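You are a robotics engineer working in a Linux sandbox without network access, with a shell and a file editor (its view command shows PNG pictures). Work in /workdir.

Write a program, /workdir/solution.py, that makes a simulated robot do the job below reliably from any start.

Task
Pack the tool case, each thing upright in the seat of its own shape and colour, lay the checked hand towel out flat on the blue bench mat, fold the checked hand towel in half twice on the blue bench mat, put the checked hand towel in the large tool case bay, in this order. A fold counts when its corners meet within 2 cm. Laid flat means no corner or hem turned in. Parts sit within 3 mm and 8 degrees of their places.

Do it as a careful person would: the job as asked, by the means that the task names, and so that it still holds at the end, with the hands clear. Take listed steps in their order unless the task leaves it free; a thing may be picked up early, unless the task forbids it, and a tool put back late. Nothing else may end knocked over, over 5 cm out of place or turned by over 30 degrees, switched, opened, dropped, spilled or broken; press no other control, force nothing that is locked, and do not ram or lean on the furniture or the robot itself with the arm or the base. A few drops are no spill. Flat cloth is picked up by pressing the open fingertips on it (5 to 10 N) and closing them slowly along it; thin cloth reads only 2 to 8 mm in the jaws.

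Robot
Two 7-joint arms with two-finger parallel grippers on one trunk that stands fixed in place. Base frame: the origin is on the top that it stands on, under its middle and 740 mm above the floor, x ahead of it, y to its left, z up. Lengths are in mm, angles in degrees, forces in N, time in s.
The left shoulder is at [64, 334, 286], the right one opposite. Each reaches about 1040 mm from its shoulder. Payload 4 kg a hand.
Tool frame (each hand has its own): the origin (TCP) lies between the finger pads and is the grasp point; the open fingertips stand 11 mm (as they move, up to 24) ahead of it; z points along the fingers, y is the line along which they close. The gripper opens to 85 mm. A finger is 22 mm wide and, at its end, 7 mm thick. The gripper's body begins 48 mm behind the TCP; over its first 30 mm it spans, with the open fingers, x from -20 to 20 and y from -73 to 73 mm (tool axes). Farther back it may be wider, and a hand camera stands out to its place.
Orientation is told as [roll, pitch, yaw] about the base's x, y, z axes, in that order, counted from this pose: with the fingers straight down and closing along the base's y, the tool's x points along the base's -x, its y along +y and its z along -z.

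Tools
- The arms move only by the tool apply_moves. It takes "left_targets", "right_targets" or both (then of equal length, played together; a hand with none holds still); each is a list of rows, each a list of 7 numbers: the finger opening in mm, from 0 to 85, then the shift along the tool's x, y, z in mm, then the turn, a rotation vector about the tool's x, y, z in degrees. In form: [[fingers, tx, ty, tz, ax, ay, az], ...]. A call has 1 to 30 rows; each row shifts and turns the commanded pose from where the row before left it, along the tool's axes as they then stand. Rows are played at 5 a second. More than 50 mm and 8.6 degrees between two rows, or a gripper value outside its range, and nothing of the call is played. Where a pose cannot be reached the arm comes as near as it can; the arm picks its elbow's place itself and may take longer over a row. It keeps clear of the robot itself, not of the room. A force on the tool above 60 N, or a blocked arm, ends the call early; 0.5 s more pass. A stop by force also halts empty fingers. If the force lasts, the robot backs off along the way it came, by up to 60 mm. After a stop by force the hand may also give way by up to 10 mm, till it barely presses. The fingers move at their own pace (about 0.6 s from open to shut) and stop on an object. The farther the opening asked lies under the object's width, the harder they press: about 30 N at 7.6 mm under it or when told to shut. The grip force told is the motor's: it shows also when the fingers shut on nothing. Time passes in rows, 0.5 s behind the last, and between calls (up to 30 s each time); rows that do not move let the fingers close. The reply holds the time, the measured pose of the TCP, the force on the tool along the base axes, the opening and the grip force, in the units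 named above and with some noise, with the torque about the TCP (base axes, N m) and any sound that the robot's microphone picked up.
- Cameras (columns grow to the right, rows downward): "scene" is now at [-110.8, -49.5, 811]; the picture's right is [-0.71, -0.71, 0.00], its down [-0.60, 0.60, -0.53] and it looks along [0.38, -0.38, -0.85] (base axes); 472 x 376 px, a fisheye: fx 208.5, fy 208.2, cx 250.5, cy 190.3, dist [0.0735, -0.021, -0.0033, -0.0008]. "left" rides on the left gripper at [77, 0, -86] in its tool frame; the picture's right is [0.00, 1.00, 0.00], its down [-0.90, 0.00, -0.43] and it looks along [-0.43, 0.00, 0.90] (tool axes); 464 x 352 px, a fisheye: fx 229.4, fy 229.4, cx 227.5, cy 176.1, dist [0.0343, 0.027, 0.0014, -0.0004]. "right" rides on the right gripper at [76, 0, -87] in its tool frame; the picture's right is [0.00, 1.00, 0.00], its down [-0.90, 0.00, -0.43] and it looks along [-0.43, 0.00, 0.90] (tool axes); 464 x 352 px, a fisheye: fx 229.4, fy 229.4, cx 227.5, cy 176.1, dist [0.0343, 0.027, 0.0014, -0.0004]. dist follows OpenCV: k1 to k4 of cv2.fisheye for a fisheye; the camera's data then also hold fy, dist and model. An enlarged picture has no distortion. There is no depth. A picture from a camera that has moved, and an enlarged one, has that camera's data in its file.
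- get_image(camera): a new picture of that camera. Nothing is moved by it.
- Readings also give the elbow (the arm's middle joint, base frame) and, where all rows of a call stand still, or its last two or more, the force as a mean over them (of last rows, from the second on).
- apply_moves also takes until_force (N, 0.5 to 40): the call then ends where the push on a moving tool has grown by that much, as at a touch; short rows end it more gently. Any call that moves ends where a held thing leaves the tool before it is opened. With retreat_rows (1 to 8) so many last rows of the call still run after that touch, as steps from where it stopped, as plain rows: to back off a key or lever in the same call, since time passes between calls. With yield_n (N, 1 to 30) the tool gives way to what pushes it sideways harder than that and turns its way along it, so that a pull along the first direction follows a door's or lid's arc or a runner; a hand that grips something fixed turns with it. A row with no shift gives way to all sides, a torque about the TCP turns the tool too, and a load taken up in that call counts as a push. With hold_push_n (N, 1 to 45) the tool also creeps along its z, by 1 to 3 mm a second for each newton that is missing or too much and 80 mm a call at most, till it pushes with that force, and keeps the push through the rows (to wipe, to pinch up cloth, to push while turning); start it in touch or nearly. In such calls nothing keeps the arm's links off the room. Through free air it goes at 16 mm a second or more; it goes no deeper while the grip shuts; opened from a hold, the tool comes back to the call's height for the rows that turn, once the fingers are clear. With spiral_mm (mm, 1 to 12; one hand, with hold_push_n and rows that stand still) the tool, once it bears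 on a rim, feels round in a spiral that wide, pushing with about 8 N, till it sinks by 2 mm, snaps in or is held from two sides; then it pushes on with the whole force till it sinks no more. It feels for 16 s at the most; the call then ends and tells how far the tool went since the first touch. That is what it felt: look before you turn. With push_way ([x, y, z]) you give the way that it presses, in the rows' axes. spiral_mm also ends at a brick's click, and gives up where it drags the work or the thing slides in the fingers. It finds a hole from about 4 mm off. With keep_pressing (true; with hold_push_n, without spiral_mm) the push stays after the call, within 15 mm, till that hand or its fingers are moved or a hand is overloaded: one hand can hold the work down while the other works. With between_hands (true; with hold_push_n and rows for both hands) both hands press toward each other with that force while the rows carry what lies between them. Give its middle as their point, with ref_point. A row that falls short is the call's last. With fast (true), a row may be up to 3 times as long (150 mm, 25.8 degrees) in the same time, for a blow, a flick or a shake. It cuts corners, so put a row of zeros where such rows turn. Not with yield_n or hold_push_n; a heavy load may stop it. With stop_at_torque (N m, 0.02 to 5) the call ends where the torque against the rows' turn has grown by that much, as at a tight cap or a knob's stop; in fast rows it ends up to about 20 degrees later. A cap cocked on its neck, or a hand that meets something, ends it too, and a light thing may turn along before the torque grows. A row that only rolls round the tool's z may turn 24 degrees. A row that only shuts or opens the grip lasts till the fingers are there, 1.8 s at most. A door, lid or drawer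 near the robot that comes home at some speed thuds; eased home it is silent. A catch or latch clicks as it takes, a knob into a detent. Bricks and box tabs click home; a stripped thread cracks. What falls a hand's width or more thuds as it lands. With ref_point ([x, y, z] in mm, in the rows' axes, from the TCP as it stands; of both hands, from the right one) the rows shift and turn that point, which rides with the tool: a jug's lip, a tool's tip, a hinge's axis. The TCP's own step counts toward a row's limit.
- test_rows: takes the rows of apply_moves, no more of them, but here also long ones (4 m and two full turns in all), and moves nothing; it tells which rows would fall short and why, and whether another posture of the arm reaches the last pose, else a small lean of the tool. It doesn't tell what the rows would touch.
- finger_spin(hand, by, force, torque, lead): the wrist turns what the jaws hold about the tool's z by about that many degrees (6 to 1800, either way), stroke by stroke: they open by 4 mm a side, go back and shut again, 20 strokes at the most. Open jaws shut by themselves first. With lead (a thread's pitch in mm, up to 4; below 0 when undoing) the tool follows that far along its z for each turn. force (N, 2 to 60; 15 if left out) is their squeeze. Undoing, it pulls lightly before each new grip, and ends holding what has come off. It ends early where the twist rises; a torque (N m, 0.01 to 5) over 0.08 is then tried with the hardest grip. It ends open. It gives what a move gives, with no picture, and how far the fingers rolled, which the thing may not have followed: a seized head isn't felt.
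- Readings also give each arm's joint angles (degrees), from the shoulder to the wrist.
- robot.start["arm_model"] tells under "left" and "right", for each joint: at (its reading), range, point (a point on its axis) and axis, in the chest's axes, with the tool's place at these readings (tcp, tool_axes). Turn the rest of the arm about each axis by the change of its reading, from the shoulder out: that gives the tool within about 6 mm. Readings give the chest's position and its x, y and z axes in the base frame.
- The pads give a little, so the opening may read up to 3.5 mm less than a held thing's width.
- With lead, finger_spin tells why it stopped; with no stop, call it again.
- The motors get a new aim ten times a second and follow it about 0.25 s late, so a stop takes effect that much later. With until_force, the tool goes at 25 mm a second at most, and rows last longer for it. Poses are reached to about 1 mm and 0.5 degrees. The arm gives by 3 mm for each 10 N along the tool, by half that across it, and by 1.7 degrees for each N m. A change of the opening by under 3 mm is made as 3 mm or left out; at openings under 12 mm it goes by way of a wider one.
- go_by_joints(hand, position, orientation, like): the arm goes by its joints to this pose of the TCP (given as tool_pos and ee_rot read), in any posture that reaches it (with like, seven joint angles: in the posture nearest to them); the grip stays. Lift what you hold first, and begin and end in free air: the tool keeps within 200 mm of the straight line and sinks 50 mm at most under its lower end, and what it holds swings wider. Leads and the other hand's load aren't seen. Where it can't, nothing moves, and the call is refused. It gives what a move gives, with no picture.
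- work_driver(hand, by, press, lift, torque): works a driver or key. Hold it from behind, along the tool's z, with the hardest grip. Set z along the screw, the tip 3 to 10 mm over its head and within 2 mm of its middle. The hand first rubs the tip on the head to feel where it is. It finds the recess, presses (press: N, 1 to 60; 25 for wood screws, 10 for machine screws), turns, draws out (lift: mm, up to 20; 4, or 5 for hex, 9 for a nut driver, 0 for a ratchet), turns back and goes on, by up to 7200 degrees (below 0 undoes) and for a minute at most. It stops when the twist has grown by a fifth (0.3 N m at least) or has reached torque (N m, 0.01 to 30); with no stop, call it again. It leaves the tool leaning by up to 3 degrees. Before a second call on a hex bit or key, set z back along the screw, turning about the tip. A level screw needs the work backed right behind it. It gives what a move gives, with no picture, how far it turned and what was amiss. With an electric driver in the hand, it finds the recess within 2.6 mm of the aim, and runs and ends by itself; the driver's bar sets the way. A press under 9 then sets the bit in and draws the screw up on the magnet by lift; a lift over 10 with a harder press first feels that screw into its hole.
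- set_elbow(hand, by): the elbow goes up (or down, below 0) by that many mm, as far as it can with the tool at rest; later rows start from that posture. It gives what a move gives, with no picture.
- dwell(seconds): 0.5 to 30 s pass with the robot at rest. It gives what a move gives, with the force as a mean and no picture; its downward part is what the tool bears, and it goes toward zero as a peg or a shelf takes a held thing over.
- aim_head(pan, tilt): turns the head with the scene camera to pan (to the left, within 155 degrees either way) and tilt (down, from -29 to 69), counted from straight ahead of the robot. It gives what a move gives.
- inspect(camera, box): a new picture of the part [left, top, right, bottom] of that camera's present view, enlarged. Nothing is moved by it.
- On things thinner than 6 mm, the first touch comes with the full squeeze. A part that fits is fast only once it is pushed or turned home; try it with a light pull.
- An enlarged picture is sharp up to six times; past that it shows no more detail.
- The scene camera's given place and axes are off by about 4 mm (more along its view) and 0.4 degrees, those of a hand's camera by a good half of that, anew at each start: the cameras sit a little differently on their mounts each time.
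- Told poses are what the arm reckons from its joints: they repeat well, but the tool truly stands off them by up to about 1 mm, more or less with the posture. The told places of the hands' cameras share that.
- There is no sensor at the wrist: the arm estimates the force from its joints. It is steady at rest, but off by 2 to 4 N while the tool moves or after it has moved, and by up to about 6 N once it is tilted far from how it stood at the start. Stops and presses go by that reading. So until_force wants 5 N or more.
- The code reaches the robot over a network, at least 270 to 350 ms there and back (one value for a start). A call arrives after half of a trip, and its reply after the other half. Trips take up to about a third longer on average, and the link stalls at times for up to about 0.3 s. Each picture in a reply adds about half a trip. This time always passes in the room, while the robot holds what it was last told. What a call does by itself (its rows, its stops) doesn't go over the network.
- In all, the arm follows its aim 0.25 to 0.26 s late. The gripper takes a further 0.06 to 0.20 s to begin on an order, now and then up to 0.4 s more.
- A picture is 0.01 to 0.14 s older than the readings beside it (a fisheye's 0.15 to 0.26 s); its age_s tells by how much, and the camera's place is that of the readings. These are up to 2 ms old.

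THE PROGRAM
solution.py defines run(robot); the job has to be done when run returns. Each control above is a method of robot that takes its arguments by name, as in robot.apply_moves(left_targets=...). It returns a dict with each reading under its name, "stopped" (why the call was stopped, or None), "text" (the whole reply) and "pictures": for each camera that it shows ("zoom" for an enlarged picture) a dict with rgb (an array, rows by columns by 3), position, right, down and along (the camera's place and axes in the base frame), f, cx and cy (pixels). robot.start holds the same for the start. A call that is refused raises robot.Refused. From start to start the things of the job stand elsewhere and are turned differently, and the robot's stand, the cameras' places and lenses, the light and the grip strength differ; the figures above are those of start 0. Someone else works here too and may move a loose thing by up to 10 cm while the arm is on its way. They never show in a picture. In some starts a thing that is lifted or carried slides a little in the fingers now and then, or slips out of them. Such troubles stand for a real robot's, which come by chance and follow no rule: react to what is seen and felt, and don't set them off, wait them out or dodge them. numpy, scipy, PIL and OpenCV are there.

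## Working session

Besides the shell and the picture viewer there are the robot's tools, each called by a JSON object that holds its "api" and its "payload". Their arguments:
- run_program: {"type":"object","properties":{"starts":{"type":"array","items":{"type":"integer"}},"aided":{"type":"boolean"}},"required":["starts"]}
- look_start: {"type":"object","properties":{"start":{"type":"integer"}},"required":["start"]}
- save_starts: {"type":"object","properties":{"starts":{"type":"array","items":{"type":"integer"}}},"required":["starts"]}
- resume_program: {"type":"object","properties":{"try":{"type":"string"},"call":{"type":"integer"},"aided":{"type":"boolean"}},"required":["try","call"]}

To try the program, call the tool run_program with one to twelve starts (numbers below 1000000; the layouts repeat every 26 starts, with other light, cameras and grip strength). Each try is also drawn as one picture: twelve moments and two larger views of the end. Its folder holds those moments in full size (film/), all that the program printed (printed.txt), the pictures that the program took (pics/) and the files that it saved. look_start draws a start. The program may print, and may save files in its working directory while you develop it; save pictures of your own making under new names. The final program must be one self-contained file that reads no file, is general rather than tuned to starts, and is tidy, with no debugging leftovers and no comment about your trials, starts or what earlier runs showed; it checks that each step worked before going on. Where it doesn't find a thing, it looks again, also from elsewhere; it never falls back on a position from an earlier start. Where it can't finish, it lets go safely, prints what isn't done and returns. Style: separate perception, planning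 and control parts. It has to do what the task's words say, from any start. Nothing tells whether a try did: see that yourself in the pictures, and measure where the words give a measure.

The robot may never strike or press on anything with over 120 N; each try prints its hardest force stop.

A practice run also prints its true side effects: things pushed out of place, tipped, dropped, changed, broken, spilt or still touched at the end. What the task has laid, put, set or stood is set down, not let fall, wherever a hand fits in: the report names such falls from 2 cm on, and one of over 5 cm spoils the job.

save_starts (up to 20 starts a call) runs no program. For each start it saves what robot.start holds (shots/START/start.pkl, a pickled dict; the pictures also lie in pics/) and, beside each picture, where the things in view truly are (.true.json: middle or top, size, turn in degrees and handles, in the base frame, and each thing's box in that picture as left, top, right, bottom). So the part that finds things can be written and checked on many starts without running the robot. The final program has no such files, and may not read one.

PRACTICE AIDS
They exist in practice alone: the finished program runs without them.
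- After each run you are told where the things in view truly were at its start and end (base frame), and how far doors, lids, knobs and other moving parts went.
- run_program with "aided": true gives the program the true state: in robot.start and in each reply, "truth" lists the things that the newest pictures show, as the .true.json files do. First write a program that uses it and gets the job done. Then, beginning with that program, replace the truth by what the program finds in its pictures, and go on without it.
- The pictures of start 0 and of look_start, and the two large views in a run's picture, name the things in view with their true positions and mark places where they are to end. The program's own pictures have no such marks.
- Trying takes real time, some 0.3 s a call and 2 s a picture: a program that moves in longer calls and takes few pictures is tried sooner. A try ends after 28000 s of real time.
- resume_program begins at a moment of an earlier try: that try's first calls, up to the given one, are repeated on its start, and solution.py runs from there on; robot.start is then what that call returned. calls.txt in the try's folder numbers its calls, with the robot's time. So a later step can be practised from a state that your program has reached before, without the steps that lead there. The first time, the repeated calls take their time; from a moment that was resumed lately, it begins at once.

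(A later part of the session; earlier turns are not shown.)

```bash
cd /workdir; cut -c1-260 runs/016_start6/log.txt | head -120
```

```text
[0|1|c1] view find_mat<<module> scene
[0|1|c1]   find_large bench mat [ 338. -262.] yaw 135.0 foot 0.0 s0.97
[0|1|c1]   fit_thing bench mat [ 340.8 -263.9] yaw 135.1 foot 0.0 s0.48
[8|8|c3] go_to_look<find_case r [727.2 -21.3 330.9 270.2   0.2   0.1  85. ] e[-0.5 -0.   0.9  0.2] w85.1 gf0.1 F[ 0.1 -0.6  1.3] j[-38, 25, -22, 71, 9, 85, 62] 
[8|10|c4] view find_case<<module> right
[8|10|c4]   find_large tool case [837.1  22.2] yaw 0.0 foot 0.0 s0.69 TRUE [840.1  14.2  18.   -0.1   0. ] err [-3.  8.] 0.1
[8|10|c4]   find_seats [('battery', [895.9, -12.1], 0.39), ('roll', [961.5, 33.1], 0.33), ('tin', [967.4, -28.7], 0.32), ('carton', [971.6, 98.5], 0.36), ('splitter', [898.1, 32.6], 0.47), ('reel', [967.5, -77.6], 0.32), ('finder', [905.3, 93.1], 0.32), ('adap
[11|13|c6] go_to_look<find_case r [933.2   7.7 150.  269.6  -0.1   0.   85. ] e[ 0.1 -1.3  0.  -0.4] w85.1 gf0.1 F[-0.6  1.8  2.1] j[-32, 64, -16, 30, 14, 87, 68] 
[11|14|c7] view find_case<<module> right
[11|15|c7]   find_seats [('battery', [896.0, -12.8], 0.56), ('roll', [964.6, 32.0], 0.47), ('tin', [967.1, -28.8], 0.49), ('carton', [973.0, 99.3], 0.51), ('splitter', [898.3, 32.3], 0.56), ('reel', [966.5, -77.1], 0.45), ('finder', [903.9, 93.5], 0.51), ('ada
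[15|17|c9] go_to_look<find_case r [907.4  68.4 108.7 190.2  -0.2  -0.1  85. ] e[-0.7 -0.6 -1.3  0.2] w85.1 gf0.0 F[-1.8 -0.4  0.1] j[-24, 63, -5, 37, 5, 80, -14] 
[15|19|c10] view find_case<<module> right
[15|19|c10]   find_seats [('roll', [966.2, 30.5], 0.51), ('carton', [974.6, 97.5], 0.54), ('splitter', [900.2, 30.7], 0.55), ('finder', [905.7, 91.7], 0.5)]
[18|21|c12] go_to_look<find_case r [908.5 -50.4 111.  169.8   0.1   0.2  85. ] e[ 0.4  0.6  1.  -0.2] w85.1 gf0.0 F[-2.   1.3  2.3] j[-33, 56, -2, 52, 1, 72, -23] 
[18|22|c13] view find_case<<module> right
[18|22|c13]   find_seats [('battery', [898.2, -15.1], 0.51), ('tin', [969.3, -29.1], 0.53), ('reel', [969.1, -77.8], 0.54), ('adaptor', [900.2, -68.2], 0.58)]
[22|25|c15] go_to_look<find_case r [932.5   9.1 149.4  90.1   0.   -0.1  85. ] e[-0.6  0.2 -0.6  0.1] w85.1 gf0.0 F[-1.8  0.6  1.7] j[-24, 62, 14, 32, -13, 87, -103] 
[22|26|c16] view find_case<<module> right
[22|27|c16]   find_seats [('battery', [896.5, -17.9], 0.49), ('roll', [964.7, 29.2], 0.46), ('tin', [967.3, -31.9], 0.5), ('carton', [973.4, 95.7], 0.45), ('splitter', [898.8, 29.2], 0.59), ('reel', [966.9, -80.6], 0.52), ('finder', [904.3, 89.8], 0.43), ('ada
[22|27|c16]   mount_error ([0.82, 1.1, 3.57, -0.01, -0.11, -0.19], [('battery', [896.7, -15.7]), ('roll', [964.0, 30.5]), ('tin', [966.8, -29.6]), ('carton', [972.5, 96.6]), ('splitter', [898.9, 30.5]), ('reel', [966.5, -77.6]), ('finder', [904.3, 90.7]), ('ad
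[22|27|c16]   fit_thing bench mat [423.1  46.8] yaw -0.5 foot 0.0 s0.41
[22|27|c16]   fit_thing tool case [836.3  15.5] yaw -0.3 foot 0.0 s0.74 TRUE [840.1  14.2  18.   -0.1   0. ] err [-3.8  1.3] -0.2
[26|30|c18] go_to_look<search r [ 929.2 -191.   199.9  179.9    0.     0.2   85. ] e[-0.2 -0.3 -0.1 -0.1] w85.1 gf0.1 F[-1.6 -0.4 -0.3] j[-45, 54, -1, 40, 1, 86, 0] 
[26|31|c19] view search<<module> right
[26|32|c19]   find_part meter battery [ 858.5 -192.2] yaw 54.8 foot 0.0 s0.56 TRUE [ 858.1 -195.1    9.    55.9    0. ] err [0.4 2.8] -1.1
[26|32|c19]   find_part power adaptor [ 976.3 -187.8] yaw 14.4 foot 0.0 s0.84 TRUE [ 976.9 -188.2   23.    14.9    0. ] err [-0.6  0.5] -0.5
[30|35|c21] go_to_look<search r [ 764.7 -189.6  201.2  179.9    0.1   -0.2   85. ] e[ 0.2 -0.3  1.2 -0.1] w85.1 gf0.1 F[-1.   0.1 -0.9] j[-47, 30, -3, 87, 2, 63, -2] 
[30|36|c22] view search<<module> right
[30|36|c22]   find_part meter battery [ 856.5 -193.9] yaw 55.4 foot 0.0 s0.74 TRUE [ 858.1 -195.1    9.    55.9    0. ] err [-1.6  1.2] -0.5
[30|36|c22]   find_part fuse carton [ 777.5 -166.5] yaw 64.6 foot 0.0 s0.70 TRUE [ 778.3 -167.4   12.    64.9    0. ] err [-0.7  0.9] -0.4
[30|36|c22]   find_part aerial splitter [ 700.8 -212.2] yaw 52.9 foot 0.0 s0.74 TRUE [ 701.8 -213.9   14.  -127.1    0. ] err [-1.1  1.7] 0.0
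[33|39|c24] go_to_look<search r [ 599.5 -188.8  199.3  179.9    0.1   -0.2   85. ] e[ 0.1 -1.  -0.7 -0.1] w85.1 gf0.0 F[-0.9 -0.2  0.8] j[-48, 10, -4, 117, 1, 52, -2] 
[33|40|c25] view search<<module> right
[33|40|c25]   find_part tape roll [ 600.4 -223. ] yaw 0.0 foot 0.0 s0.75 TRUE [ 602.1 -224.4   10.   186.9    0. ] err [-1.7  1.4] -6.9
[33|40|c25]   find_part flux tin [ 610.2 -154.3] yaw 0.0 foot 0.0 s0.81 TRUE [ 610.7 -155.1   11.  -103.1    0. ] err [-0.5  0.8] -76.9
[33|40|c25]   find_part solder reel [ 529.8 -205.5] yaw 0.0 foot 0.0 s0.78 TRUE [ 530.7 -206.6   15.  -101.1    0. ] err [-0.9  1.1] -78.9
[33|40|c25]   find_part aerial splitter [ 699.8 -213.3] yaw 53.0 foot 0.0 s0.77 TRUE [ 701.8 -213.9   14.  -127.1    0. ] err [-2.   0.7] 0.1
[33|41|c25]   find_part power adaptor [ 547.4 -231.4] yaw 1.9 foot 0.0 s0.52 TRUE [ 976.9 -188.2   23.    14.9    0. ] err [-429.5  -43.2] -13.0
[36|43|c27] go_to_look<search r [ 433.6 -186.5  200.4  180.4    0.1    0.1   85. ] e[-0.8 -0.2  0.4  0.4] w85.1 gf0.1 F[-0.1  2.2  0.5] j[-50, -13, -5, 139, -2, 54, 2] 
[36|44|c28] view search<<module> right
[36|44|c28]   find_part solder reel [ 529.  -205.9] yaw 0.0 foot 0.0 s0.80 TRUE [ 530.7 -206.6   15.  -101.1    0. ] err [-1.7  0.7] -78.9
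[36|44|c28]   find_part signal finder [ 417.3 -195.9] yaw 160.5 foot 0.0 s0.71 TRUE [ 418.3 -197.2   17.   160.9    0. ] err [-1.   1.3] -0.4
[36|47|c29]   plan meter battery grip [ 856.5 -193.9   30.5  235.4   -0.    -0.    40. ] -> [896.7 -15.7  35.5 179.7  -0.    0.   20. ] cost 0.1/0.4 seated True
[42|50|c30] approach<pack r [ 856.6 -195.2  113.3  235.2   -0.4    0.3   85. ] e[ 0.  -1.3 -2.2 -0.2] w85.1 gf0.1 F[-0.3  1.7  2.2] j[-50, 48, -9, 71, 8, 62, 51] 
[42|51|c31] view approach<pack right
[45|53|c33] go_to_look<search r [ 856.9 -193.5  200.3  179.7    0.3   -0.    85. ] e[ 0.4  0.5  0.3 -0.3] w85.1 gf0.1 F[-1.4 -0.3 -0.1] j[-44, 41, 3, 66, -2, 73, 2] 
[45|54|c34] view search<approach right
[45|54|c34]   find_part meter battery [ 856.8 -193.6] yaw 56.1 foot 0.0 s0.57 TRUE [ 858.1 -195.1    9.    55.9    0. ] err [-1.3  1.4] 0.1
[47|56|c36] go_to_look<search r [ 928.7 -190.5  199.8  180.4   -0.2   -0.4   85. ] e[-0.7  0.2 -0.2  0.4] w85.1 gf0.0 F[-0.4  0.6  0.1] j[-44, 54, 4, 40, -2, 86, 2] 
[47|56|c37] view search<approach right
[47|57|c37]   find_part meter battery [ 858.5 -192.2] yaw 54.8 foot 0.0 s0.56 TRUE [ 858.1 -195.1    9.    55.9    0. ] err [0.4 2.9] -1.1
[49|58|c39] go_to_look<search r [ 764.2 -188.5  200.3  179.9    0.1    0.1   85. ] e[-0.2  0.8  0.3 -0.1] w85.1 gf0.1 F[ 0.1 -0.1  2.1] j[-43, 30, 3, 87, -2, 63, 1] 
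[49|59|c40] view search<approach right
[49|59|c40]   find_part meter battery [ 856.8 -194.1] yaw 55.6 foot 0.0 s0.74 TRUE [ 858.1 -195.1    9.    55.9    0. ] err [-1.3  1. ] -0.3
[49|60|c41]   plan meter battery grip [ 856.8 -194.1   30.5  235.6   -0.    -0.    40. ] -> [896.7 -15.7  35.5 179.7  -0.    0.   20. ] cost 0.1/0.4 seated True
[53|62|c42] approach<pack r [ 857.6 -194.5  116.1  235.6   -0.3    0.1   85. ] e[ 0.8 -0.4  0.6  0. ] w85.1 gf0.0 F[-1.6  1.8 -0.1] j[-50, 47, -10, 71, 8, 62, 51] 
[53|63|c43] view approach<pack right
[56|65|c45] go_to_look<search r [ 856.1 -194.   199.7  180.1    0.5    0.    85. ] e[-0.7  0.1 -0.3  0.1] w85.1 gf0.1 F[-0.8  1.1  0.8] j[-43, 41, 4, 66, -3, 72, 2] 
[56|66|c46] view search<approach right
[56|66|c46]   find_part meter battery [ 857.2 -193.6] yaw 56.1 foot 0.0 s0.57 TRUE [ 858.1 -195.1    9.    55.9    0. ] err [-1.   1.5] 0.2
[58|68|c48] go_to_look<search r [ 929.6 -190.7  199.8  179.7   -0.3    0.1   85. ] e[ 0.2  0.  -0.2 -0.3] w85.1 gf0.1 F[-1.1 -0.8 -0.6] j[-44, 54, 5, 40, -4, 86, 1] 
[58|68|c49] view search<approach right
[58|68|c49]   find_part meter battery [ 858.9 -192.3] yaw 54.9 foot 0.0 s0.56 TRUE [ 858.1 -195.1    9.    55.9    0. ] err [0.8 2.8] -1.1
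[61|71|c51] go_to_look<search r [ 764.2 -189.8  199.2  180.3    0.1    0.1   85. ] e[-0.2 -0.5 -0.8  0.3] w85.1 gf0.0 F[-1.   1.1  0.6] j[-44, 30, 2, 87, -1, 63, 1] 
[61|72|c52] view search<approach right
[61|72|c52]   find_part meter battery [ 856.6 -193.7] yaw 55.7 foot 0.0 s0.75 TRUE [ 858.1 -195.1    9.    55.9    0. ] err [-1.5  1.3] -0.2
[61|72|c53]   plan meter battery grip [ 856.6 -193.7   30.5  235.7   -0.    -0.    40. ] -> [896.7 -15.7  35.5 179.7  -0.    0.   20. ] cost 0.1/0.4 seated True
[64|74|c54] approach<pack r [ 857.6 -194.1  116.2  235.6   -0.3   -0.1   85. ] e[ 1.  -0.4  0.7 -0.1] w85.1 gf0.1 F[-3.8  0.  -0.1] j[-50, 47, -10, 71, 9, 62, 50] 
[64|75|c55] view approach<pack right
[67|76|c57] go_to_look<search r [ 855.4 -194.2  200.   179.8    0.5   -0.    85. ] e[-1.2 -0.4  0.  -0.2] w85.1 gf0.2 F[-0.8  1.2  0.3] j[-44, 41, 4, 66, -2, 72, 2] 
[67|77|c58] view search<approach right
[67|78|c58]   find_part meter battery [ 857.  -193.6] yaw 56.2 foot 0.0 s0.57 TRUE [ 858.1 -195.1    9.    55.9    0. ] err [-1.2  1.4] 0.3
[69|79|c60] go_to_look<search r [ 929.4 -190.1  198.9  179.9   -0.3    0.1   85. ] e[ 0.   0.7 -1.1 -0.1] w85.1 gf0.2 F[-0.8  0.   0.4] j[-44, 54, 4, 40, -3, 86, 1] 
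[69|80|c61] view search<approach right
[69|80|c61]   find_part meter battery [ 858.1 -192.3] yaw 55.7 foot 0.0 s0.56 TRUE [ 858.1 -195.1    9.    55.9    0. ] err [-0.   2.8] -0.2
[72|81|c63] go_to_look<search r [ 763.8 -189.7  200.5  180.    -0.1    0.1   85. ] e[-0.6 -0.4  0.5  0. ] w85.1 gf0.1 F[-0.1  0.4  1.1] j[-43, 30, 4, 87, -2, 63, 2] 
[72|82|c64] view search<approach right
[72|82|c64]   find_part meter battery [ 856.8 -193.9] yaw 55.4 foot 0.0 s0.74 TRUE [ 858.1 -195.1    9.    55.9    0. ] err [-1.3  1.2] -0.5
[72|83|c65]   plan meter battery grip [ 856.8 -193.9   30.5  235.4   -0.    -0.    40. ] -> [896.7 -15.7  35.5 179.7  -0.    0.   20. ] cost 0.1/0.4 seated True
[75|84|c66] approach<pack r [ 858.  -193.7  115.1  235.5   -0.2   -0.2   85. ] e[ 1.2  0.2 -0.4  0.1] w85.1 gf0.1 F[-1.3  0.5  1.4] j[-51, 47, -11, 71, 9, 62, 50] 
[75|85|c67] view approach<pack right
[78|88|c69] go_to_look<search r [ 855.5 -194.2  200.3  179.9    0.3   -0.    85. ] e[-1.3 -0.2  0.3 -0.1] w85.1 gf0.1 F[0.2 0.9 1.7] j[-44, 41, 3, 66, -2, 73, 2] 
[78|89|c70] view search<approach right
[78|89|c70]   find_part meter battery [ 857.1 -193.5] yaw 55.8 foot 0.0 s0.57 TRUE [ 858.1 -195.1    9.    55.9    0. ] err [-1.   1.6] -0.1
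[80|90|c72] go_to_look<search r [ 929.7 -191.1  200.7  180.1    0.    -0.1   85. ] e[ 0.3 -0.3  0.7  0.1] w85.1 gf0.1 F[-2.1 -0.1  0.6] j[-44, 54, 3, 40, -3, 86, 1] 
[80|91|c73] view search<approach right
[80|91|c73]   find_part meter battery [ 858.  -192.2] yaw 55.8 foot 0.0 s0.57 TRUE [ 858.1 -195.1    9.    55.9    0. ] err [-0.1  2.9] -0.1
[83|93|c75] go_to_look<search r [ 763.5 -188.8  200.   180.1    0.1   -0.1   85. ] e[-1.   0.5  0.   0.1] w85.1 gf0.1 F[-2.  -0.1  1.9] j[-43, 30, 3, 88, -2, 63, 1] 
[83|93|c76] view search<approach right
[83|94|c76]   find_part meter battery [ 856.7 -193.9] yaw 55.6 foot 0.0 s0.74 TRUE [ 858.1 -195.1    9.    55.9    0. ] err [-1.4  1.2] -0.3
[83|94|c77]   plan meter battery grip [ 856.7 -193.9   30.5  235.6   -0.    -0.    40. ] -> [896.7 -15.7  35.5 179.7  -0.    0.   20. ] cost 0.1/0.4 seated True
[86|96|c78] approach<pack r [ 858.6 -194.   115.   235.6   -0.2    0.2   85. ] e[ 1.9 -0.1 -0.5  0. ] w85.1 gf0.0 F[-2.5 -0.2  0.8] j[-50, 48, -10, 71, 8, 62, 51] 
[86|97|c79] view approach<pack right
[89|98|c81] go_to_look<search r [ 855.4 -194.   199.8  180.1    0.3    0.    85. ] e[-1.3 -0.  -0.2  0.1] w85.1 gf0.1 F[-1.1 -0.5  1.4] j[-43, 41, 4, 66, -3, 73, 2] 
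[89|99|c82] view search<approach right
[89|99|c82]   find_part meter battery [ 857.5 -193.8] yaw 56.4 foot 0.0 s0.57 TRUE [ 858.1 -195.1    9.    55.9    0. ] err [-0.7  1.3] 0.5
[92|101|c84] go_to_look<search r [ 929.9 -191.2  199.2  179.7   -0.1    0.1   85. ] e[ 0.5 -0.4 -0.8 -0.3] w85.1 gf0.0 F[-1.1 -0.2  1.9] j[-44, 54, 4, 40, -4, 86, 1] 
[92|102|c85] view search<approach right
[92|102|c85]   find_part meter battery [ 858.  -192.3] yaw 55.0 foot 0.0 s0.56 TRUE [ 858.1 -195.1    9.    55.9    0. ] err [-0.2  2.7] -0.9
[94|103|c87] go_to_look<search r [ 763.5 -189.8  200.4  180.2   -0.2   -0.2   85. ] e[-1.  -0.5  0.4  0.2] w85.1 gf0.2 F[-1.8 -0.1  1.8] j[-43, 30, 2, 87, -1, 63, 1] 
[94|104|c88] view search<approach right
[94|104|c88]   find_part meter battery [ 856.8 -193.8] yaw 55.6 foot 0.0 s0.75 TRUE [ 858.1 -195.1    9.    55.9    0. ] err [-1.3  1.2] -0.3
[94|104|c88] PRINT meter battery: it doesn't stay in one place
[96|106|c89] let_go<<module> r [ 764.  -189.8  200.   180.2   -0.3   -0.2   85. ] e[ 0.6 -0.  -0.4  0. ] w85.1 gf0.0 F[-1.8 -0.1  1.7] j[-43, 30, 2, 87, -1, 64, 1] 
[97|106|c90] let_go<<module> r [ 764.  -189.8  200.1  180.2   -0.3   -0.2   85. ] e[0.  0.  0.1 0. ] w85.1 gf0.0 F[-1.8 -0.2  1.6] j[-43, 30, 2, 87, -1, 64, 1] 
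[97|109|c91]   plan tape roll grip [ 598.3 -223.6   29.2  195.     9.7    2.6   64. ] -> [961.9  29.9  34.2 195.    9.7   2.6  44. ] cost 0.2/0.2 seated True
[101|110|c92] approach<pack r [ 584.1 -226.8  112.7  194.7   10.1    2.4   85. ] e[ 0.1  0.6 -0.2 -0.3] w85.1 gf0.0 F[0.3 0.1 1.3] j[-61, 15, -6, 136, -8, 19, 32] 
[101|112|c93] view approach<pack right
[101|112|c93]   find_part tape roll [ 600.4 -223.6] yaw 0.0 foot 0.0 s0.83 TRUE [ 602.1 -224.4   10.   186.9    0. ] err [-1.7  0.8] -6.9
[103|113|c94] take<pack r [ 598.3 -224.1   51.2  195.3    9.3    3.    64. ] e[ 0.   0.1 -1.   0.3] w64.4 gf0.0 F[ 0.1 -1.1  0.1] j[-61, 28, -8, 137, -9, 7, 34] 
[104|113|c95] settle<take r [ 597.5 -223.9   52.6  194.9    9.8    2.6   64. ] e[-0.7  0.3  0.4 -0.1] w64.4 gf0.1 F[ 0.3 -0.7  1. ] j[-60, 27, -7, 138, -9, 6, 33] 
[105|114|c96] settle<take r [ 597.8 -224.    52.6  194.9    9.8    2.5   64. ] e[-0.5  0.1  0.4 -0.1] w64.4 gf0.0 F[ 0.4 -0.7  1. ] j[-60, 27, -7, 138, -9, 6, 33] 
[107|116|c97] take<pack r [ 599.  -224.1   28.5  194.9    9.7    2.6   64. ] e[ 0.7  0.1 -0.7 -0.1] w64.4 gf0.1 F[-1.2 -0.1 -0.6] j[-61, 32, -8, 138, -9, 0, 34] 
[108|117|c98] take<pack r [ 598.6 -224.    29.7  195.     9.4    2.2   44. ] e[ 0.4  0.1  0.5 -0. ] w49.2 gf22.2 F[-0.1 -0.8  0.5] j[-60, 32, -7, 138, -9, 1, 33] 
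[112|121|c99] take<pack r [902.   14.7  74.1 195.2   9.6   2.7  44. ] e[-1.   0.6 -0.1  0.2] w49.2 gf21.9 F[-1.4  0.1  0.8] j[-23, 53, 8, 68, -8, 50, 2] 
[112|122|c100] view _aim2<pack right
[112|122|c100]    held expected tape roll [904.1  15.3] yaw 0.2 foot 44.9 s0.00 TRUE [905.1  15.6  55.  186.9   1. ] err [-1.  -0.2] -6.7
[112|122|c100]   fit_thing tape roll [903.6  15.7] yaw 0.2 foot 44.9 s0.44 TRUE [905.1  15.6  55.  186.9   1. ] err [-1.5  0.1] -6.7
[112|124|c101] view aim_at_seat<_aim2 right
[112|124|c101]   fit_seat tape roll [963.7  30.2] yaw -0.3 foot 5.0 s0.44 TRUE [905.1  15.6  54.  186.9   1. ] err [58.6 14.7] -7.2
```

View /workdir/runs/016_start6/film.png

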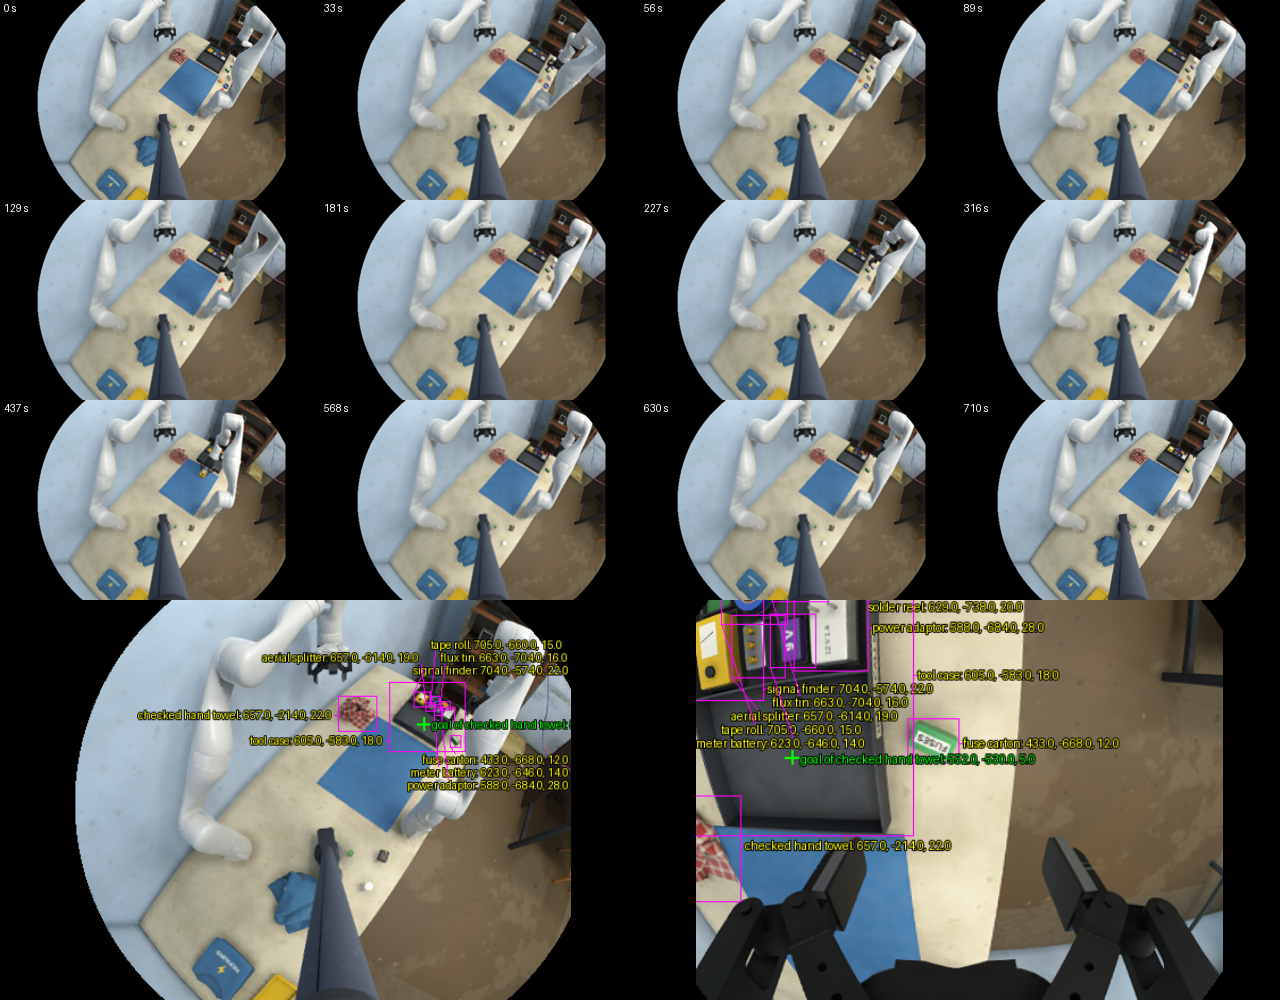

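```bash
cd /workdir; grep -E "set_down|check|fit_seat|fit_thing|PRINT|held" runs/016_start6/log.txt | cut -c1-230 | sed 's/ j\[.*\]//' | sed -n 4,95p
```

```text
[94|104|c88] PRINT meter battery: it doesn't stay in one place
[112|122|c100]    held expected tape roll [904.1  15.3] yaw 0.2 foot 44.9 s0.00 TRUE [905.1  15.6  55.  186.9   1. ] err [-1.  -0.2] -6.7
[112|122|c100]   fit_thing tape roll [903.6  15.7] yaw 0.2 foot 44.9 s0.44 TRUE [905.1  15.6  55.  186.9   1. ] err [-1.5  0.1] -6.7
[112|124|c101]   fit_seat tape roll [963.7  30.2] yaw -0.3 foot 5.0 s0.44 TRUE [905.1  15.6  54.  186.9   1. ] err [58.6 14.7] -7.2
[114|126|c102] set_down<pack r [961.1  29.7  47.6 195.1   9.8   2.9  44. ] e[-0.5  0.  -0.6  0.1] w49.2 gf22.4 F[-1.2  0.6  0. ] 
[116|127|c103] settle<set_down r [961.7  28.9  49.3 194.7   9.4   2.5  44. ] e[ 0.1 -0.7  1.1 -0.3] w49.2 gf22.3 F[-2.   0.6 -0.4] 
[117|128|c104] settle<set_down r [961.4  30.9  47.7 195.2  10.1   2.4  44. ] e[-0.1  1.2 -0.5  0.2] w49.2 gf22.2 F[-1.8 -0.4  0.3] 
[118|129|c105] settle<set_down r [961.6  29.3  48.6 195.2   9.3   2.6  44. ] e[ 0.1 -0.4  0.4  0.2] w49.2 gf21.7 F[-2.7  0.4  0.9] 
[120|132|c106] set_down<pack r [962.3  29.2  36.8 194.8   9.6   2.5  44. ] e[ 0.7 -0.5  3.1 -0.2] w49.2 gf22.0 F[-3.3 -0.9  7.2] 
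[123|135|c107] set_down<pack r [961.2  28.8  77.9 194.8   9.5   2.6  56. ] e[-1.1 -0.4 -3.9  0. ] w56.4 gf0.1 F[-0.1  0.9  0.8] 
[124|136|c108] check<pack r [947.9  26.3 118.  194.9   9.9   2.6  85. ] e[ 0.6  0.5  0.1 -0.1] w85.1 gf0.0 F[-0.8 -0.7  1.6] 
[124|137|c109] view check<pack right
[124|137|c109]   fit_thing tape roll [963.8  30.5] yaw -0.3 foot 5.0 s0.65 TRUE [965.2  30.3  15.  184.9   0. ] err [-1.4  0.2] -5.2
[140|153|c120]    held expected flux tin [911.9 -29.7] yaw -0.1 foot 43.2 s0.00 TRUE [ 912.1  -29.7   54.  -103.1    0. ] err [-0.2  0. ] -77.0
[140|153|c120]   fit_thing flux tin [911.4 -28.7] yaw -0.1 foot 43.2 s0.34 TRUE [ 912.1  -29.7   54.  -103.1    0. ] err [-0.7  1. ] -77.0
[140|154|c121]   fit_seat flux tin [966.7 -29.8] yaw -0.3 foot 5.0 s0.47 TRUE [ 912.1  -29.7   54.  -103.1    0. ] err [54.6 -0.1] -77.2
[143|156|c122] set_down<pack r [964.  -29.5  50.  179.9  10.   -0.2  32. ] e[-0.1  0.3  0.1 -0.1] w37.5 gf22.1 F[-0.6 -0.4  2.3] 
[146|160|c123] set_down<pack r [964.6 -29.8  38.4 180.2   9.9   0.   32. ] e[0.4 0.  3.  0.2] w37.5 gf21.7 F[-1.8 -2.   6.6] 
[148|163|c124] set_down<pack r [964.2 -29.8  80.1 180.2   9.9   0.   44. ] e[-0.4  0.  -3.3  0. ] w44.4 gf0.0 F[0.  0.6 0. ] 
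[150|164|c125] check<pack r [950.2 -30.  120.2 180.1  10.1   0.3  85. ] e[ 0.8 -0.2  0.6  0.1] w85.1 gf0.0 F[-1.2  1.2  1.9] 
[150|165|c126] view check<pack right
[150|165|c126]   fit_thing flux tin [967.1 -30. ] yaw -0.3 foot 5.0 s0.73 TRUE [ 966.6  -30.5   16.  -102.1    0. ] err [0.6 0.5] -78.2
[212|229|c186] PRINT meter battery: it doesn't stay in one place
[260|279|c233] PRINT fuse carton: it doesn't stay in one place
[275|295|c244]    held expected aerial splitter [837.3  31.7] yaw -0.5 foot 43.9 s0.00 TRUE [836.6  31.9  58.  179.9   0. ] err [ 0.7 -0.2] -0.4
[275|295|c244]   fit_thing aerial splitter [834.6  41.8] yaw -2.8 foot 43.9 s0.41 TRUE [836.6  31.9  58.  179.9   0. ] err [-2.   9.9] -2.7
[275|296|c245]   fit_seat aerial splitter [899.1  30. ] yaw -0.5 foot 5.0 s0.51 TRUE [837.3  31.2  58.  179.9   0. ] err [61.8 -1.2] -0.4
[278|298|c246] set_down<pack r [899.5  29.8  49.  179.6  -0.2  -0.1  24. ] e[ 0.4 -0.1 -0.2  0.1] w29.9 gf22.5 F[-0.1  1.1  0.6] 
[279|299|c247] settle<set_down r [899.5  29.7  49.1 179.6  -0.2  -0.1  24. ] e[ 0.4 -0.3 -0.1  0.1] w29.9 gf22.0 F[0.  1.1 1. ] 
[280|300|c248] settle<set_down r [898.1  30.4  49.9 179.1   0.2   0.2  24. ] e[-1.   0.4  0.7 -0.4] w29.9 gf22.3 F[-0.4  0.8  1.1] 
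[281|301|c249] settle<set_down r [899.6  29.8  48.3 179.6   0.2   0.2  24. ] e[ 0.5 -0.2 -0.9  0.1] w29.9 gf22.4 F[-1.8  1.3  2.2] 
[284|304|c250] set_down<pack r [899.4  29.5  37.6 179.6  -0.1  -0.1  24. ] e[ 0.3 -0.5  2.9  0.1] w29.9 gf22.2 F[-1.5 -0.6  5.1] 
[286|306|c251] set_down<pack r [898.8  29.1  79.6 179.6  -0.1  -0.1  36. ] e[-0.6 -0.4 -3.   0. ] w36.1 gf0.1 F[0.5 1.8 0.7] 
[287|307|c252] check<pack r [899.4  31.2 121.3 179.2   0.3  -0.3  85. ] e[ 0.3  1.2  1.1 -0.3] w85.1 gf0.0 F[-1.1  0.8  1.9] 
[287|308|c253] view check<pack right
[287|308|c253]   fit_thing aerial splitter [898.7  29.8] yaw -0.1 foot 5.0 s0.79 TRUE [898.8  29.   19.  179.9   0. ] err [-0.   0.8] 0.0
[304|323|c263]    held expected solder reel [966.2 -28.4] yaw -15.0 foot 46.0 s0.00 TRUE [ 965.9  -28.4   61.  -116.1    0. ] err [ 0.3 -0. ] -78.9
[304|323|c263]   fit_thing solder reel [962.4 -30.6] yaw -15.0 foot 46.0 s0.33 TRUE [ 965.9  -28.4   61.  -116.1    0. ] err [-3.4 -2.3] -78.9
[304|324|c264]   fit_seat solder reel [966.2 -78.1] yaw -0.3 foot 5.0 s0.50 TRUE [ 965.9  -28.4   61.  -116.1    0. ] err [  0.3 -49.7] -64.2
[306|325|c265] set_down<pack r [966.4 -80.2  56.3  89.9  -0.1   9.9  22. ] e[ 0.3  0.5  0.5 -0.1] w28.1 gf22.1 F[1.1 1.6 2.8] 
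[307|326|c266] settle<set_down r [966.3 -80.5  55.2  89.9  -0.1   9.8  22. ] e[ 0.1  0.2 -0.6 -0.1] w28.1 gf22.1 F[0.3 0.4 2.2] 
[308|327|c267] settle<set_down r [965.8 -80.6  56.   90.    0.3  10.2  22. ] e[-0.4  0.2  0.2 -0. ] w28.1 gf22.4 F[ 0.1 -0.   2.1] 
[309|328|c268] settle<set_down r [966.6 -81.1  56.2  89.9  -0.1   9.8  22. ] e[ 0.4 -0.3  0.4 -0.1] w28.1 gf22.1 F[0.  0.3 2. ] 
[312|331|c269] set_down<pack r [967.2 -81.1  42.2  89.9  -0.2  10.3  22. ] e[ 1.  -0.4  0.9 -0.1] w28.1 gf22.6 F[0.8 1.2 4.7] 
[314|332|c270] set_down<pack r [966.1 -80.6  85.4  89.9  -0.2  10.2  34. ] e[-1.1  0.6 -1.8 -0. ] w33.6 gf0.2 F[ 1.3 -0.9  0.1] 
[316|334|c271] check<pack r [966.3 -96.3 126.5  90.2   0.1  10.   85. ] e[ 0.1 -0.8  1.   0.2] w85.1 gf0.2 F[-1.1 -0.4  2.1] 
[316|335|c272] view check<pack right
[316|335|c272]   fit_thing solder reel [965.5 -78.4] yaw -0.3 foot 5.0 s0.77 TRUE [ 966.5  -78.6   20.  -117.1    0. ] err [-1.   0.1] -63.2
[330|349|c282]    held expected meter battery [896.7  43.7] yaw -0.6 foot 43.5 s0.00 TRUE [896.7  43.9  52.   -0.1   0. ] err [ 0.1 -0.2] -0.5
[330|349|c282]   fit_thing meter battery [896.9  41.9] yaw -0.1 foot 43.5 s0.35 TRUE [896.7  43.9  52.   -0.1   0. ] err [ 0.2 -2. ] 0.0
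[330|350|c283]   fit_seat meter battery [896.2 -16.5] yaw -0.3 foot 5.0 s0.55 TRUE [896.7  43.9  52.   -0.1   0. ] err [ -0.5 -60.3] -0.2
[333|352|c284] set_down<pack r [896.7 -16.8  48.2  90.1  -0.    0.1  40. ] e[ 0.6 -0.3  0.8  0.4] w46.0 gf22.4 F[-0.8 -0.1  0.4] 
[334|353|c285] settle<set_down r [895.8 -15.9  46.8  89.6   0.    0.1  40. ] e[-0.4  0.6 -0.6 -0.1] w46.0 gf22.1 F[-0.4 -0.4  0.9] 
[335|354|c286] settle<set_down r [896.5 -16.9  47.9  89.6   0.    0.1  40. ] e[ 0.3 -0.4  0.5 -0.1] w46.0 gf22.6 F[-0.6  0.3  0.9] 
[336|355|c287] settle<set_down r [896.5 -16.7  47.8  89.6   0.    0.1  40. ] e[ 0.3 -0.3  0.4 -0.1] w46.0 gf22.3 F[-0.6  0.4  0.6] 
[339|359|c288] set_down<pack r [896.9 -16.5  35.7  89.6   0.    0.   40. ] e[ 0.7 -0.1  2.8 -0.1] w46.0 gf22.1 F[ 0.1 -0.6  7.2] 
[341|362|c289] set_down<pack r [896.4 -15.9  77.1  89.6   0.1   0.1  52. ] e[-0.5  0.6 -3.6 -0. ] w52.0 gf0.1 F[-0.5  0.2  0.8] 
[343|363|c290] check<pack r [896.5 -16.5 118.7  90.2   0.1   0.1  85. ] e[0.3 0.  0.3 0.5] w85.1 gf0.1 F[-2.1 -0.1  1.5] 
[343|364|c291] view check<pack right
[343|364|c291]   fit_thing meter battery [895.3 -18.3] yaw 0.1 foot 5.0 s0.57 TRUE [897.3 -17.7  14.   -0.1   0. ] err [-2.  -0.6] 0.2
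[389|414|c336] PRINT fuse carton: it doesn't stay in one place
[405|430|c347]    held expected power adaptor [827.8 -68.5] yaw 0.0 foot 46.8 s0.00 TRUE [827.9 -68.5  69.   -0.1   0. ] err [-0.1  0. ] 0.1
[405|430|c347]   fit_thing power adaptor [829.4 -70.6] yaw 1.1 foot 46.8 s0.29 TRUE [827.9 -68.5  69.   -0.1   0. ] err [ 1.5 -2.1] 1.2
[405|431|c348]   fit_seat power adaptor [898.9 -68.8] yaw -0.1 foot 5.0 s0.51 TRUE [827.9 -68.5  69.   -0.1   0. ] err [71.  -0.3] 0.0
[408|433|c349] set_down<pack r [899.1 -69.2  51.8 179.6   0.1   0.3  34. ] e[ 0.2 -0.4 -1.4 -0.3] w40.0 gf22.2 F[-1.4  1.   1.1] 
[409|434|c350] settle<set_down r [898.6 -68.2  53.1 180.1  -0.2  -0.1  34. ] e[-0.3  0.7 -0.1  0.2] w40.0 gf21.7 F[-0.8  2.1  0.1] 
[410|435|c351] settle<set_down r [898.8 -69.3  53.8 180.1   0.1   0.3  34. ] e[-0.1 -0.5  0.6  0.2] w40.0 gf21.8 F[-1.1  1.4  0. ] 
[411|436|c352] settle<set_down r [899.1 -68.9  52.2 179.6  -0.   -0.5  34. ] e[ 0.2 -0.1 -1.  -0.3] w40.0 gf22.2 F[-1.6  1.6 -0.1] 
[414|439|c353] set_down<pack r [899.6 -68.9  39.2 180.1   0.1   0.2  34. ] e[ 0.7 -0.1  0.5  0.2] w40.0 gf22.2 F[ 0.1  0.7 -0.6] 
[416|441|c354] set_down<pack r [899.1 -68.4  84.3 180.1   0.1   0.2  46. ] e[-0.6  0.4  0.1  0. ] w46.0 gf0.2 F[-1.8  0.4  0.3] 
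[417|442|c355] check<pack r [899.2 -69.3 124.8 180.1   0.1   0.3  85. ] e[ 0.3 -0.5  0.6  0.2] w85.1 gf0.2 F[-1.  -1.1 -0.6] 
[417|443|c356] view check<pack right
[417|443|c356]   fit_thing power adaptor [899.1 -68.4] yaw -0.3 foot 5.0 s0.84 TRUE [899.3 -69.3  28.   -0.1   0. ] err [-0.2  0.9] -0.2
[432|458|c364] set_down<pack r [580.2   4.3  48.8 179.9 -32.    0.3  46. ] e[ 0.9 -1.2 -0.  -0.1] w52.0 gf22.0 F[-2.2  2.3 -0.3] 
[433|459|c365] settle<set_down r [579.1   5.6  48.8 180.3 -31.7  -0.4  46. ] e[-0.1  0.1 -0.   0.3] w52.0 gf22.3 F[-1.1  2.7 -1. ] 
[434|460|c366] settle<set_down r [579.1   5.5  49.  179.9 -32.    0.3  46. ] e[-0.2  0.1  0.2 -0.1] w52.0 gf21.8 F[-0.8  2.3 -0.6] 
[437|462|c367] set_down<pack r [578.9   6.   34.5 179.9 -32.    0.3  46. ] e[-0.4  0.5  0.2 -0.1] w52.0 gf22.6 F[-1.6  0.7 -0.2] 
[439|464|c368] set_down<pack r [580.1   5.6  80.1 179.9 -31.8   0.3  58. ] e[ 1.2 -0.4  0.6  0.1] w58.4 gf0.0 F[-2.3  2.   1.7] 
[484|501|c413] PRINT fuse carton: it doesn't stay in one place
[501|513|c423]    held expected signal finder [827.2  91.7] yaw 0.1 foot 43.6 s0.00 TRUE [827.5  92.   61.  179.9   0. ] err [-0.3 -0.4] 0.2
[501|513|c423]   fit_thing signal finder [826.9  91.8] yaw 0.1 foot 43.6 s0.37 TRUE [827.5  92.   61.  179.9   0. ] err [-0.6 -0.2] 0.2
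[501|514|c424]   fit_seat signal finder [903.6  90.2] yaw -0.2 foot 5.0 s0.47 TRUE [827.5  92.   61.  179.9   0. ] err [76.2 -1.9] -0.1
[504|516|c425] set_down<pack r [904.2  90.2  49.1 179.6  -0.3   0.3  46. ] e[ 0.5 -0.  -0.2 -0.2] w52.0 gf22.4 F[-1.5  0.6  0. ] 
[505|516|c426] settle<set_down r [903.3  90.2  49.4 179.6  -0.   -0.2  46. ] e[-0.4  0.   0.1 -0.2] w52.0 gf22.0 F[-1.6  1.1 -0.6] 
[508|519|c427] set_down<pack r [904.   90.7  35.5 179.8   0.3  -0.   46. ] e[0.4 0.5 0.7 0. ] w52.0 gf22.6 F[1.  2.5 1.2] 
[510|521|c428] set_down<pack r [903.6  89.5  80.2 179.8   0.4  -0.   58. ] e[-0.4 -1.3 -0.3  0. ] w58.4 gf0.0 F[-2.5 -0.1  0.4] 
[512|521|c429] check<pack r [903.8  90.4 120.3 179.8  -0.3   0.1  85. ] e[ 0.1  0.2 -0.   0. ] w85.1 gf0.1 F[-1.9  0.2 -1.9] 
[512|522|c430] view check<pack right
[512|522|c430]   fit_thing signal finder [904.8  90.7] yaw -0.2 foot 5.0 s0.73 TRUE [903.8  90.5  22.  179.9   0. ] err [1.  0.1] -0.2
[557|556|c475] PRINT fuse carton: it doesn't stay in one place
[609|590|c522] PRINT fuse carton: it doesn't stay in one place
[658|626|c569] PRINT fuse carton: it doesn't stay in one place
```

```bash
cd /workdir; cat runs/017_start2/log.txt | cut -c1-250 | head -50; cat dev/tail_x.py
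```

```text
[6|3|c1] <module><_run_code r [900.2   0.1 150.5 270.    0.1  -0.2  85. ] e[0.2 0.1 0.5 0. ] w85.2 gf0.1 F[ 0.1 -0.8 -1. ] j[-35, 57, -22, 46, 19, 79, 64] 
[10|7|c5] PRINT [ 0.2  0.1  0.5  0.   0.1 -0.2] [-0.1 -0.1  0.4 -0.2  0.2 -0.1] [ 0.  -0.1  0.3 -0.2  0.2 -0.1] [-0.1 -0.1  0.3 -0.2  0.2 -0.1] [ 74.5   1.  -86.3] False
[16|10|c6] <module><_run_code r [900.1  -0.5 150.2  89.9  -0.2   0.   85. ] e[ 0.1 -0.5  0.2 -0.1] w85.2 gf0.0 F[ 1.  -0.4 -1.1] j[-23, 56, 14, 47, -12, 79, -102] 
[20|13|c10] PRINT [ 0.1 -0.5  0.2 -0.1 -0.2  0. ] [ 0.1 -0.6  0.5  0.1 -0.2  0.1] [ 0.1 -0.6  0.5  0.1 -0.2  0.1] [ 0.1 -0.6  0.5  0.1 -0.2  0.1] [ 76.6  -1.  -86.3] False
[24|14|c11] <module><_run_code r [ 699.7 -190.3  110.6  180.2    0.2    0.    85. ] e[-0.3 -0.3  0.6  0.2] w85.2 gf0.1 F[ 0.8 -0.8 -1.6] j[-53, 31, -11, 107, 8, 43, -8] 
[28|17|c15] PRINT [-0.3 -0.3  0.6  0.2  0.2  0. ] [-0.3 -0.3  0.4  0.2  0.1 -0.1] [-0.3 -0.3  0.5  0.2  0.2 -0.1] [-0.3 -0.3  0.5  0.2  0.1 -0.1] [ 76.4   1.1 -86.2] False
[30|18|c16] <module><_run_code r [ 699.6 -189.9   60.4  179.7   -0.1    0.    85. ] e[-0.4  0.1  0.4 -0.3] w85.2 gf0.0 F[ 0.6 -1.3 -0.4] j[-52, 36, -9, 109, 10, 35, -9] 
[34|21|c20] PRINT [-0.4  0.1  0.4 -0.3 -0.1  0. ] [-0.4  0.1  0.9 -0.3 -0.1  0. ] [-0.4  0.1  0.9 -0.3 -0.1  0. ] [-0.4  0.1  0.9 -0.3 -0.1  0. ] [ 76.6   1.  -86.2] False
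[37|22|c21] <module><_run_code r [899.2   1.2  48.8 180.1  -0.3  -0.2  85. ] e[-0.8  1.2 -1.2  0.1] w85.2 gf0.0 F[-0.7 -0.1 -1.2] j[-31, 62, -8, 53, 8, 66, -21] 
[41|26|c25] PRINT [-0.8  1.2 -1.2  0.1 -0.3 -0.2] [ 0.   1.  -0.6  0.1 -0.2 -0.1] [ 0.   1.  -0.7  0.1 -0.2 -0.1] [-0.1  1.1 -0.7  0.1 -0.2 -0.1] [ 76.3   1.4 -86.6] False
[42|26|c26] <module><_run_code r [900.9   0.6  50.7 180.1  -0.1  -0.1  85. ] e[-0.1 -0.4  0.7  0.1] w85.2 gf0.0 F[-0.8 -0.5  0. ] j[-31, 62, -8, 53, 8, 66, -21] 
[46|29|c30] PRINT [-0.1 -0.4  0.7  0.1 -0.1 -0.1] [-0.2 -0.4  0.5  0.1 -0.2 -0.1] [-0.2 -0.4  0.5  0.1 -0.2 -0.1] [-0.2 -0.4  0.5  0.1 -0.2 -0.1] [ 76.6   1.1 -86.3] False
[48|30|c31] <module><_run_code r [899.9  -0.1  49.7 180.1   0.4   0.3  85. ] e[-0.1 -0.1 -0.3  0.1] w85.2 gf0.1 F[-1.1 -1.3 -1.6] j[-31, 61, -8, 55, 8, 64, -21] 
[52|33|c35] PRINT [-0.1 -0.1 -0.3  0.1  0.4  0.3] [ 0.   0.  -0.3  0.1  0.4  0.3] [ 0.   0.  -0.2  0.1  0.4  0.3] [ 0.   0.  -0.2  0.1  0.4  0.3] [ 76.3   1.  -86.2] False
[52|33|c35] end, cpu 0.669208048
def dev(robot):
    arms=Arms(robot); arms.set_frame(-45.)
    for tgt in (Pose(np.array([900.,0,150]),270),Pose(np.array([900.,0,150]),90),Pose(np.array([700.,-190,110]),180),Pose(np.array([700.,-190,60]),180),Pose(np.array([900.,0,50]),180),Pose(np.array([901.,1,50]),180),Pose(np.array([900.,0,50]),180)):
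        arms.go({'right':[tgt]}); o=[(arms.pose('right').vector()-tgt.vector())[:6]]
        for i in range(3):
            arms.state=robot.dwell(seconds=.5); o.append((arms.pose('right').vector()-tgt.vector())[:6])
        r=robot.get_image(camera='right'); p=r['pictures']['right']; P=arms.pose('right')
        print(*o,(np.array(p['position'])@arms.frame-P.at)@P.axes(), 'right_tool_pos' in r)
```

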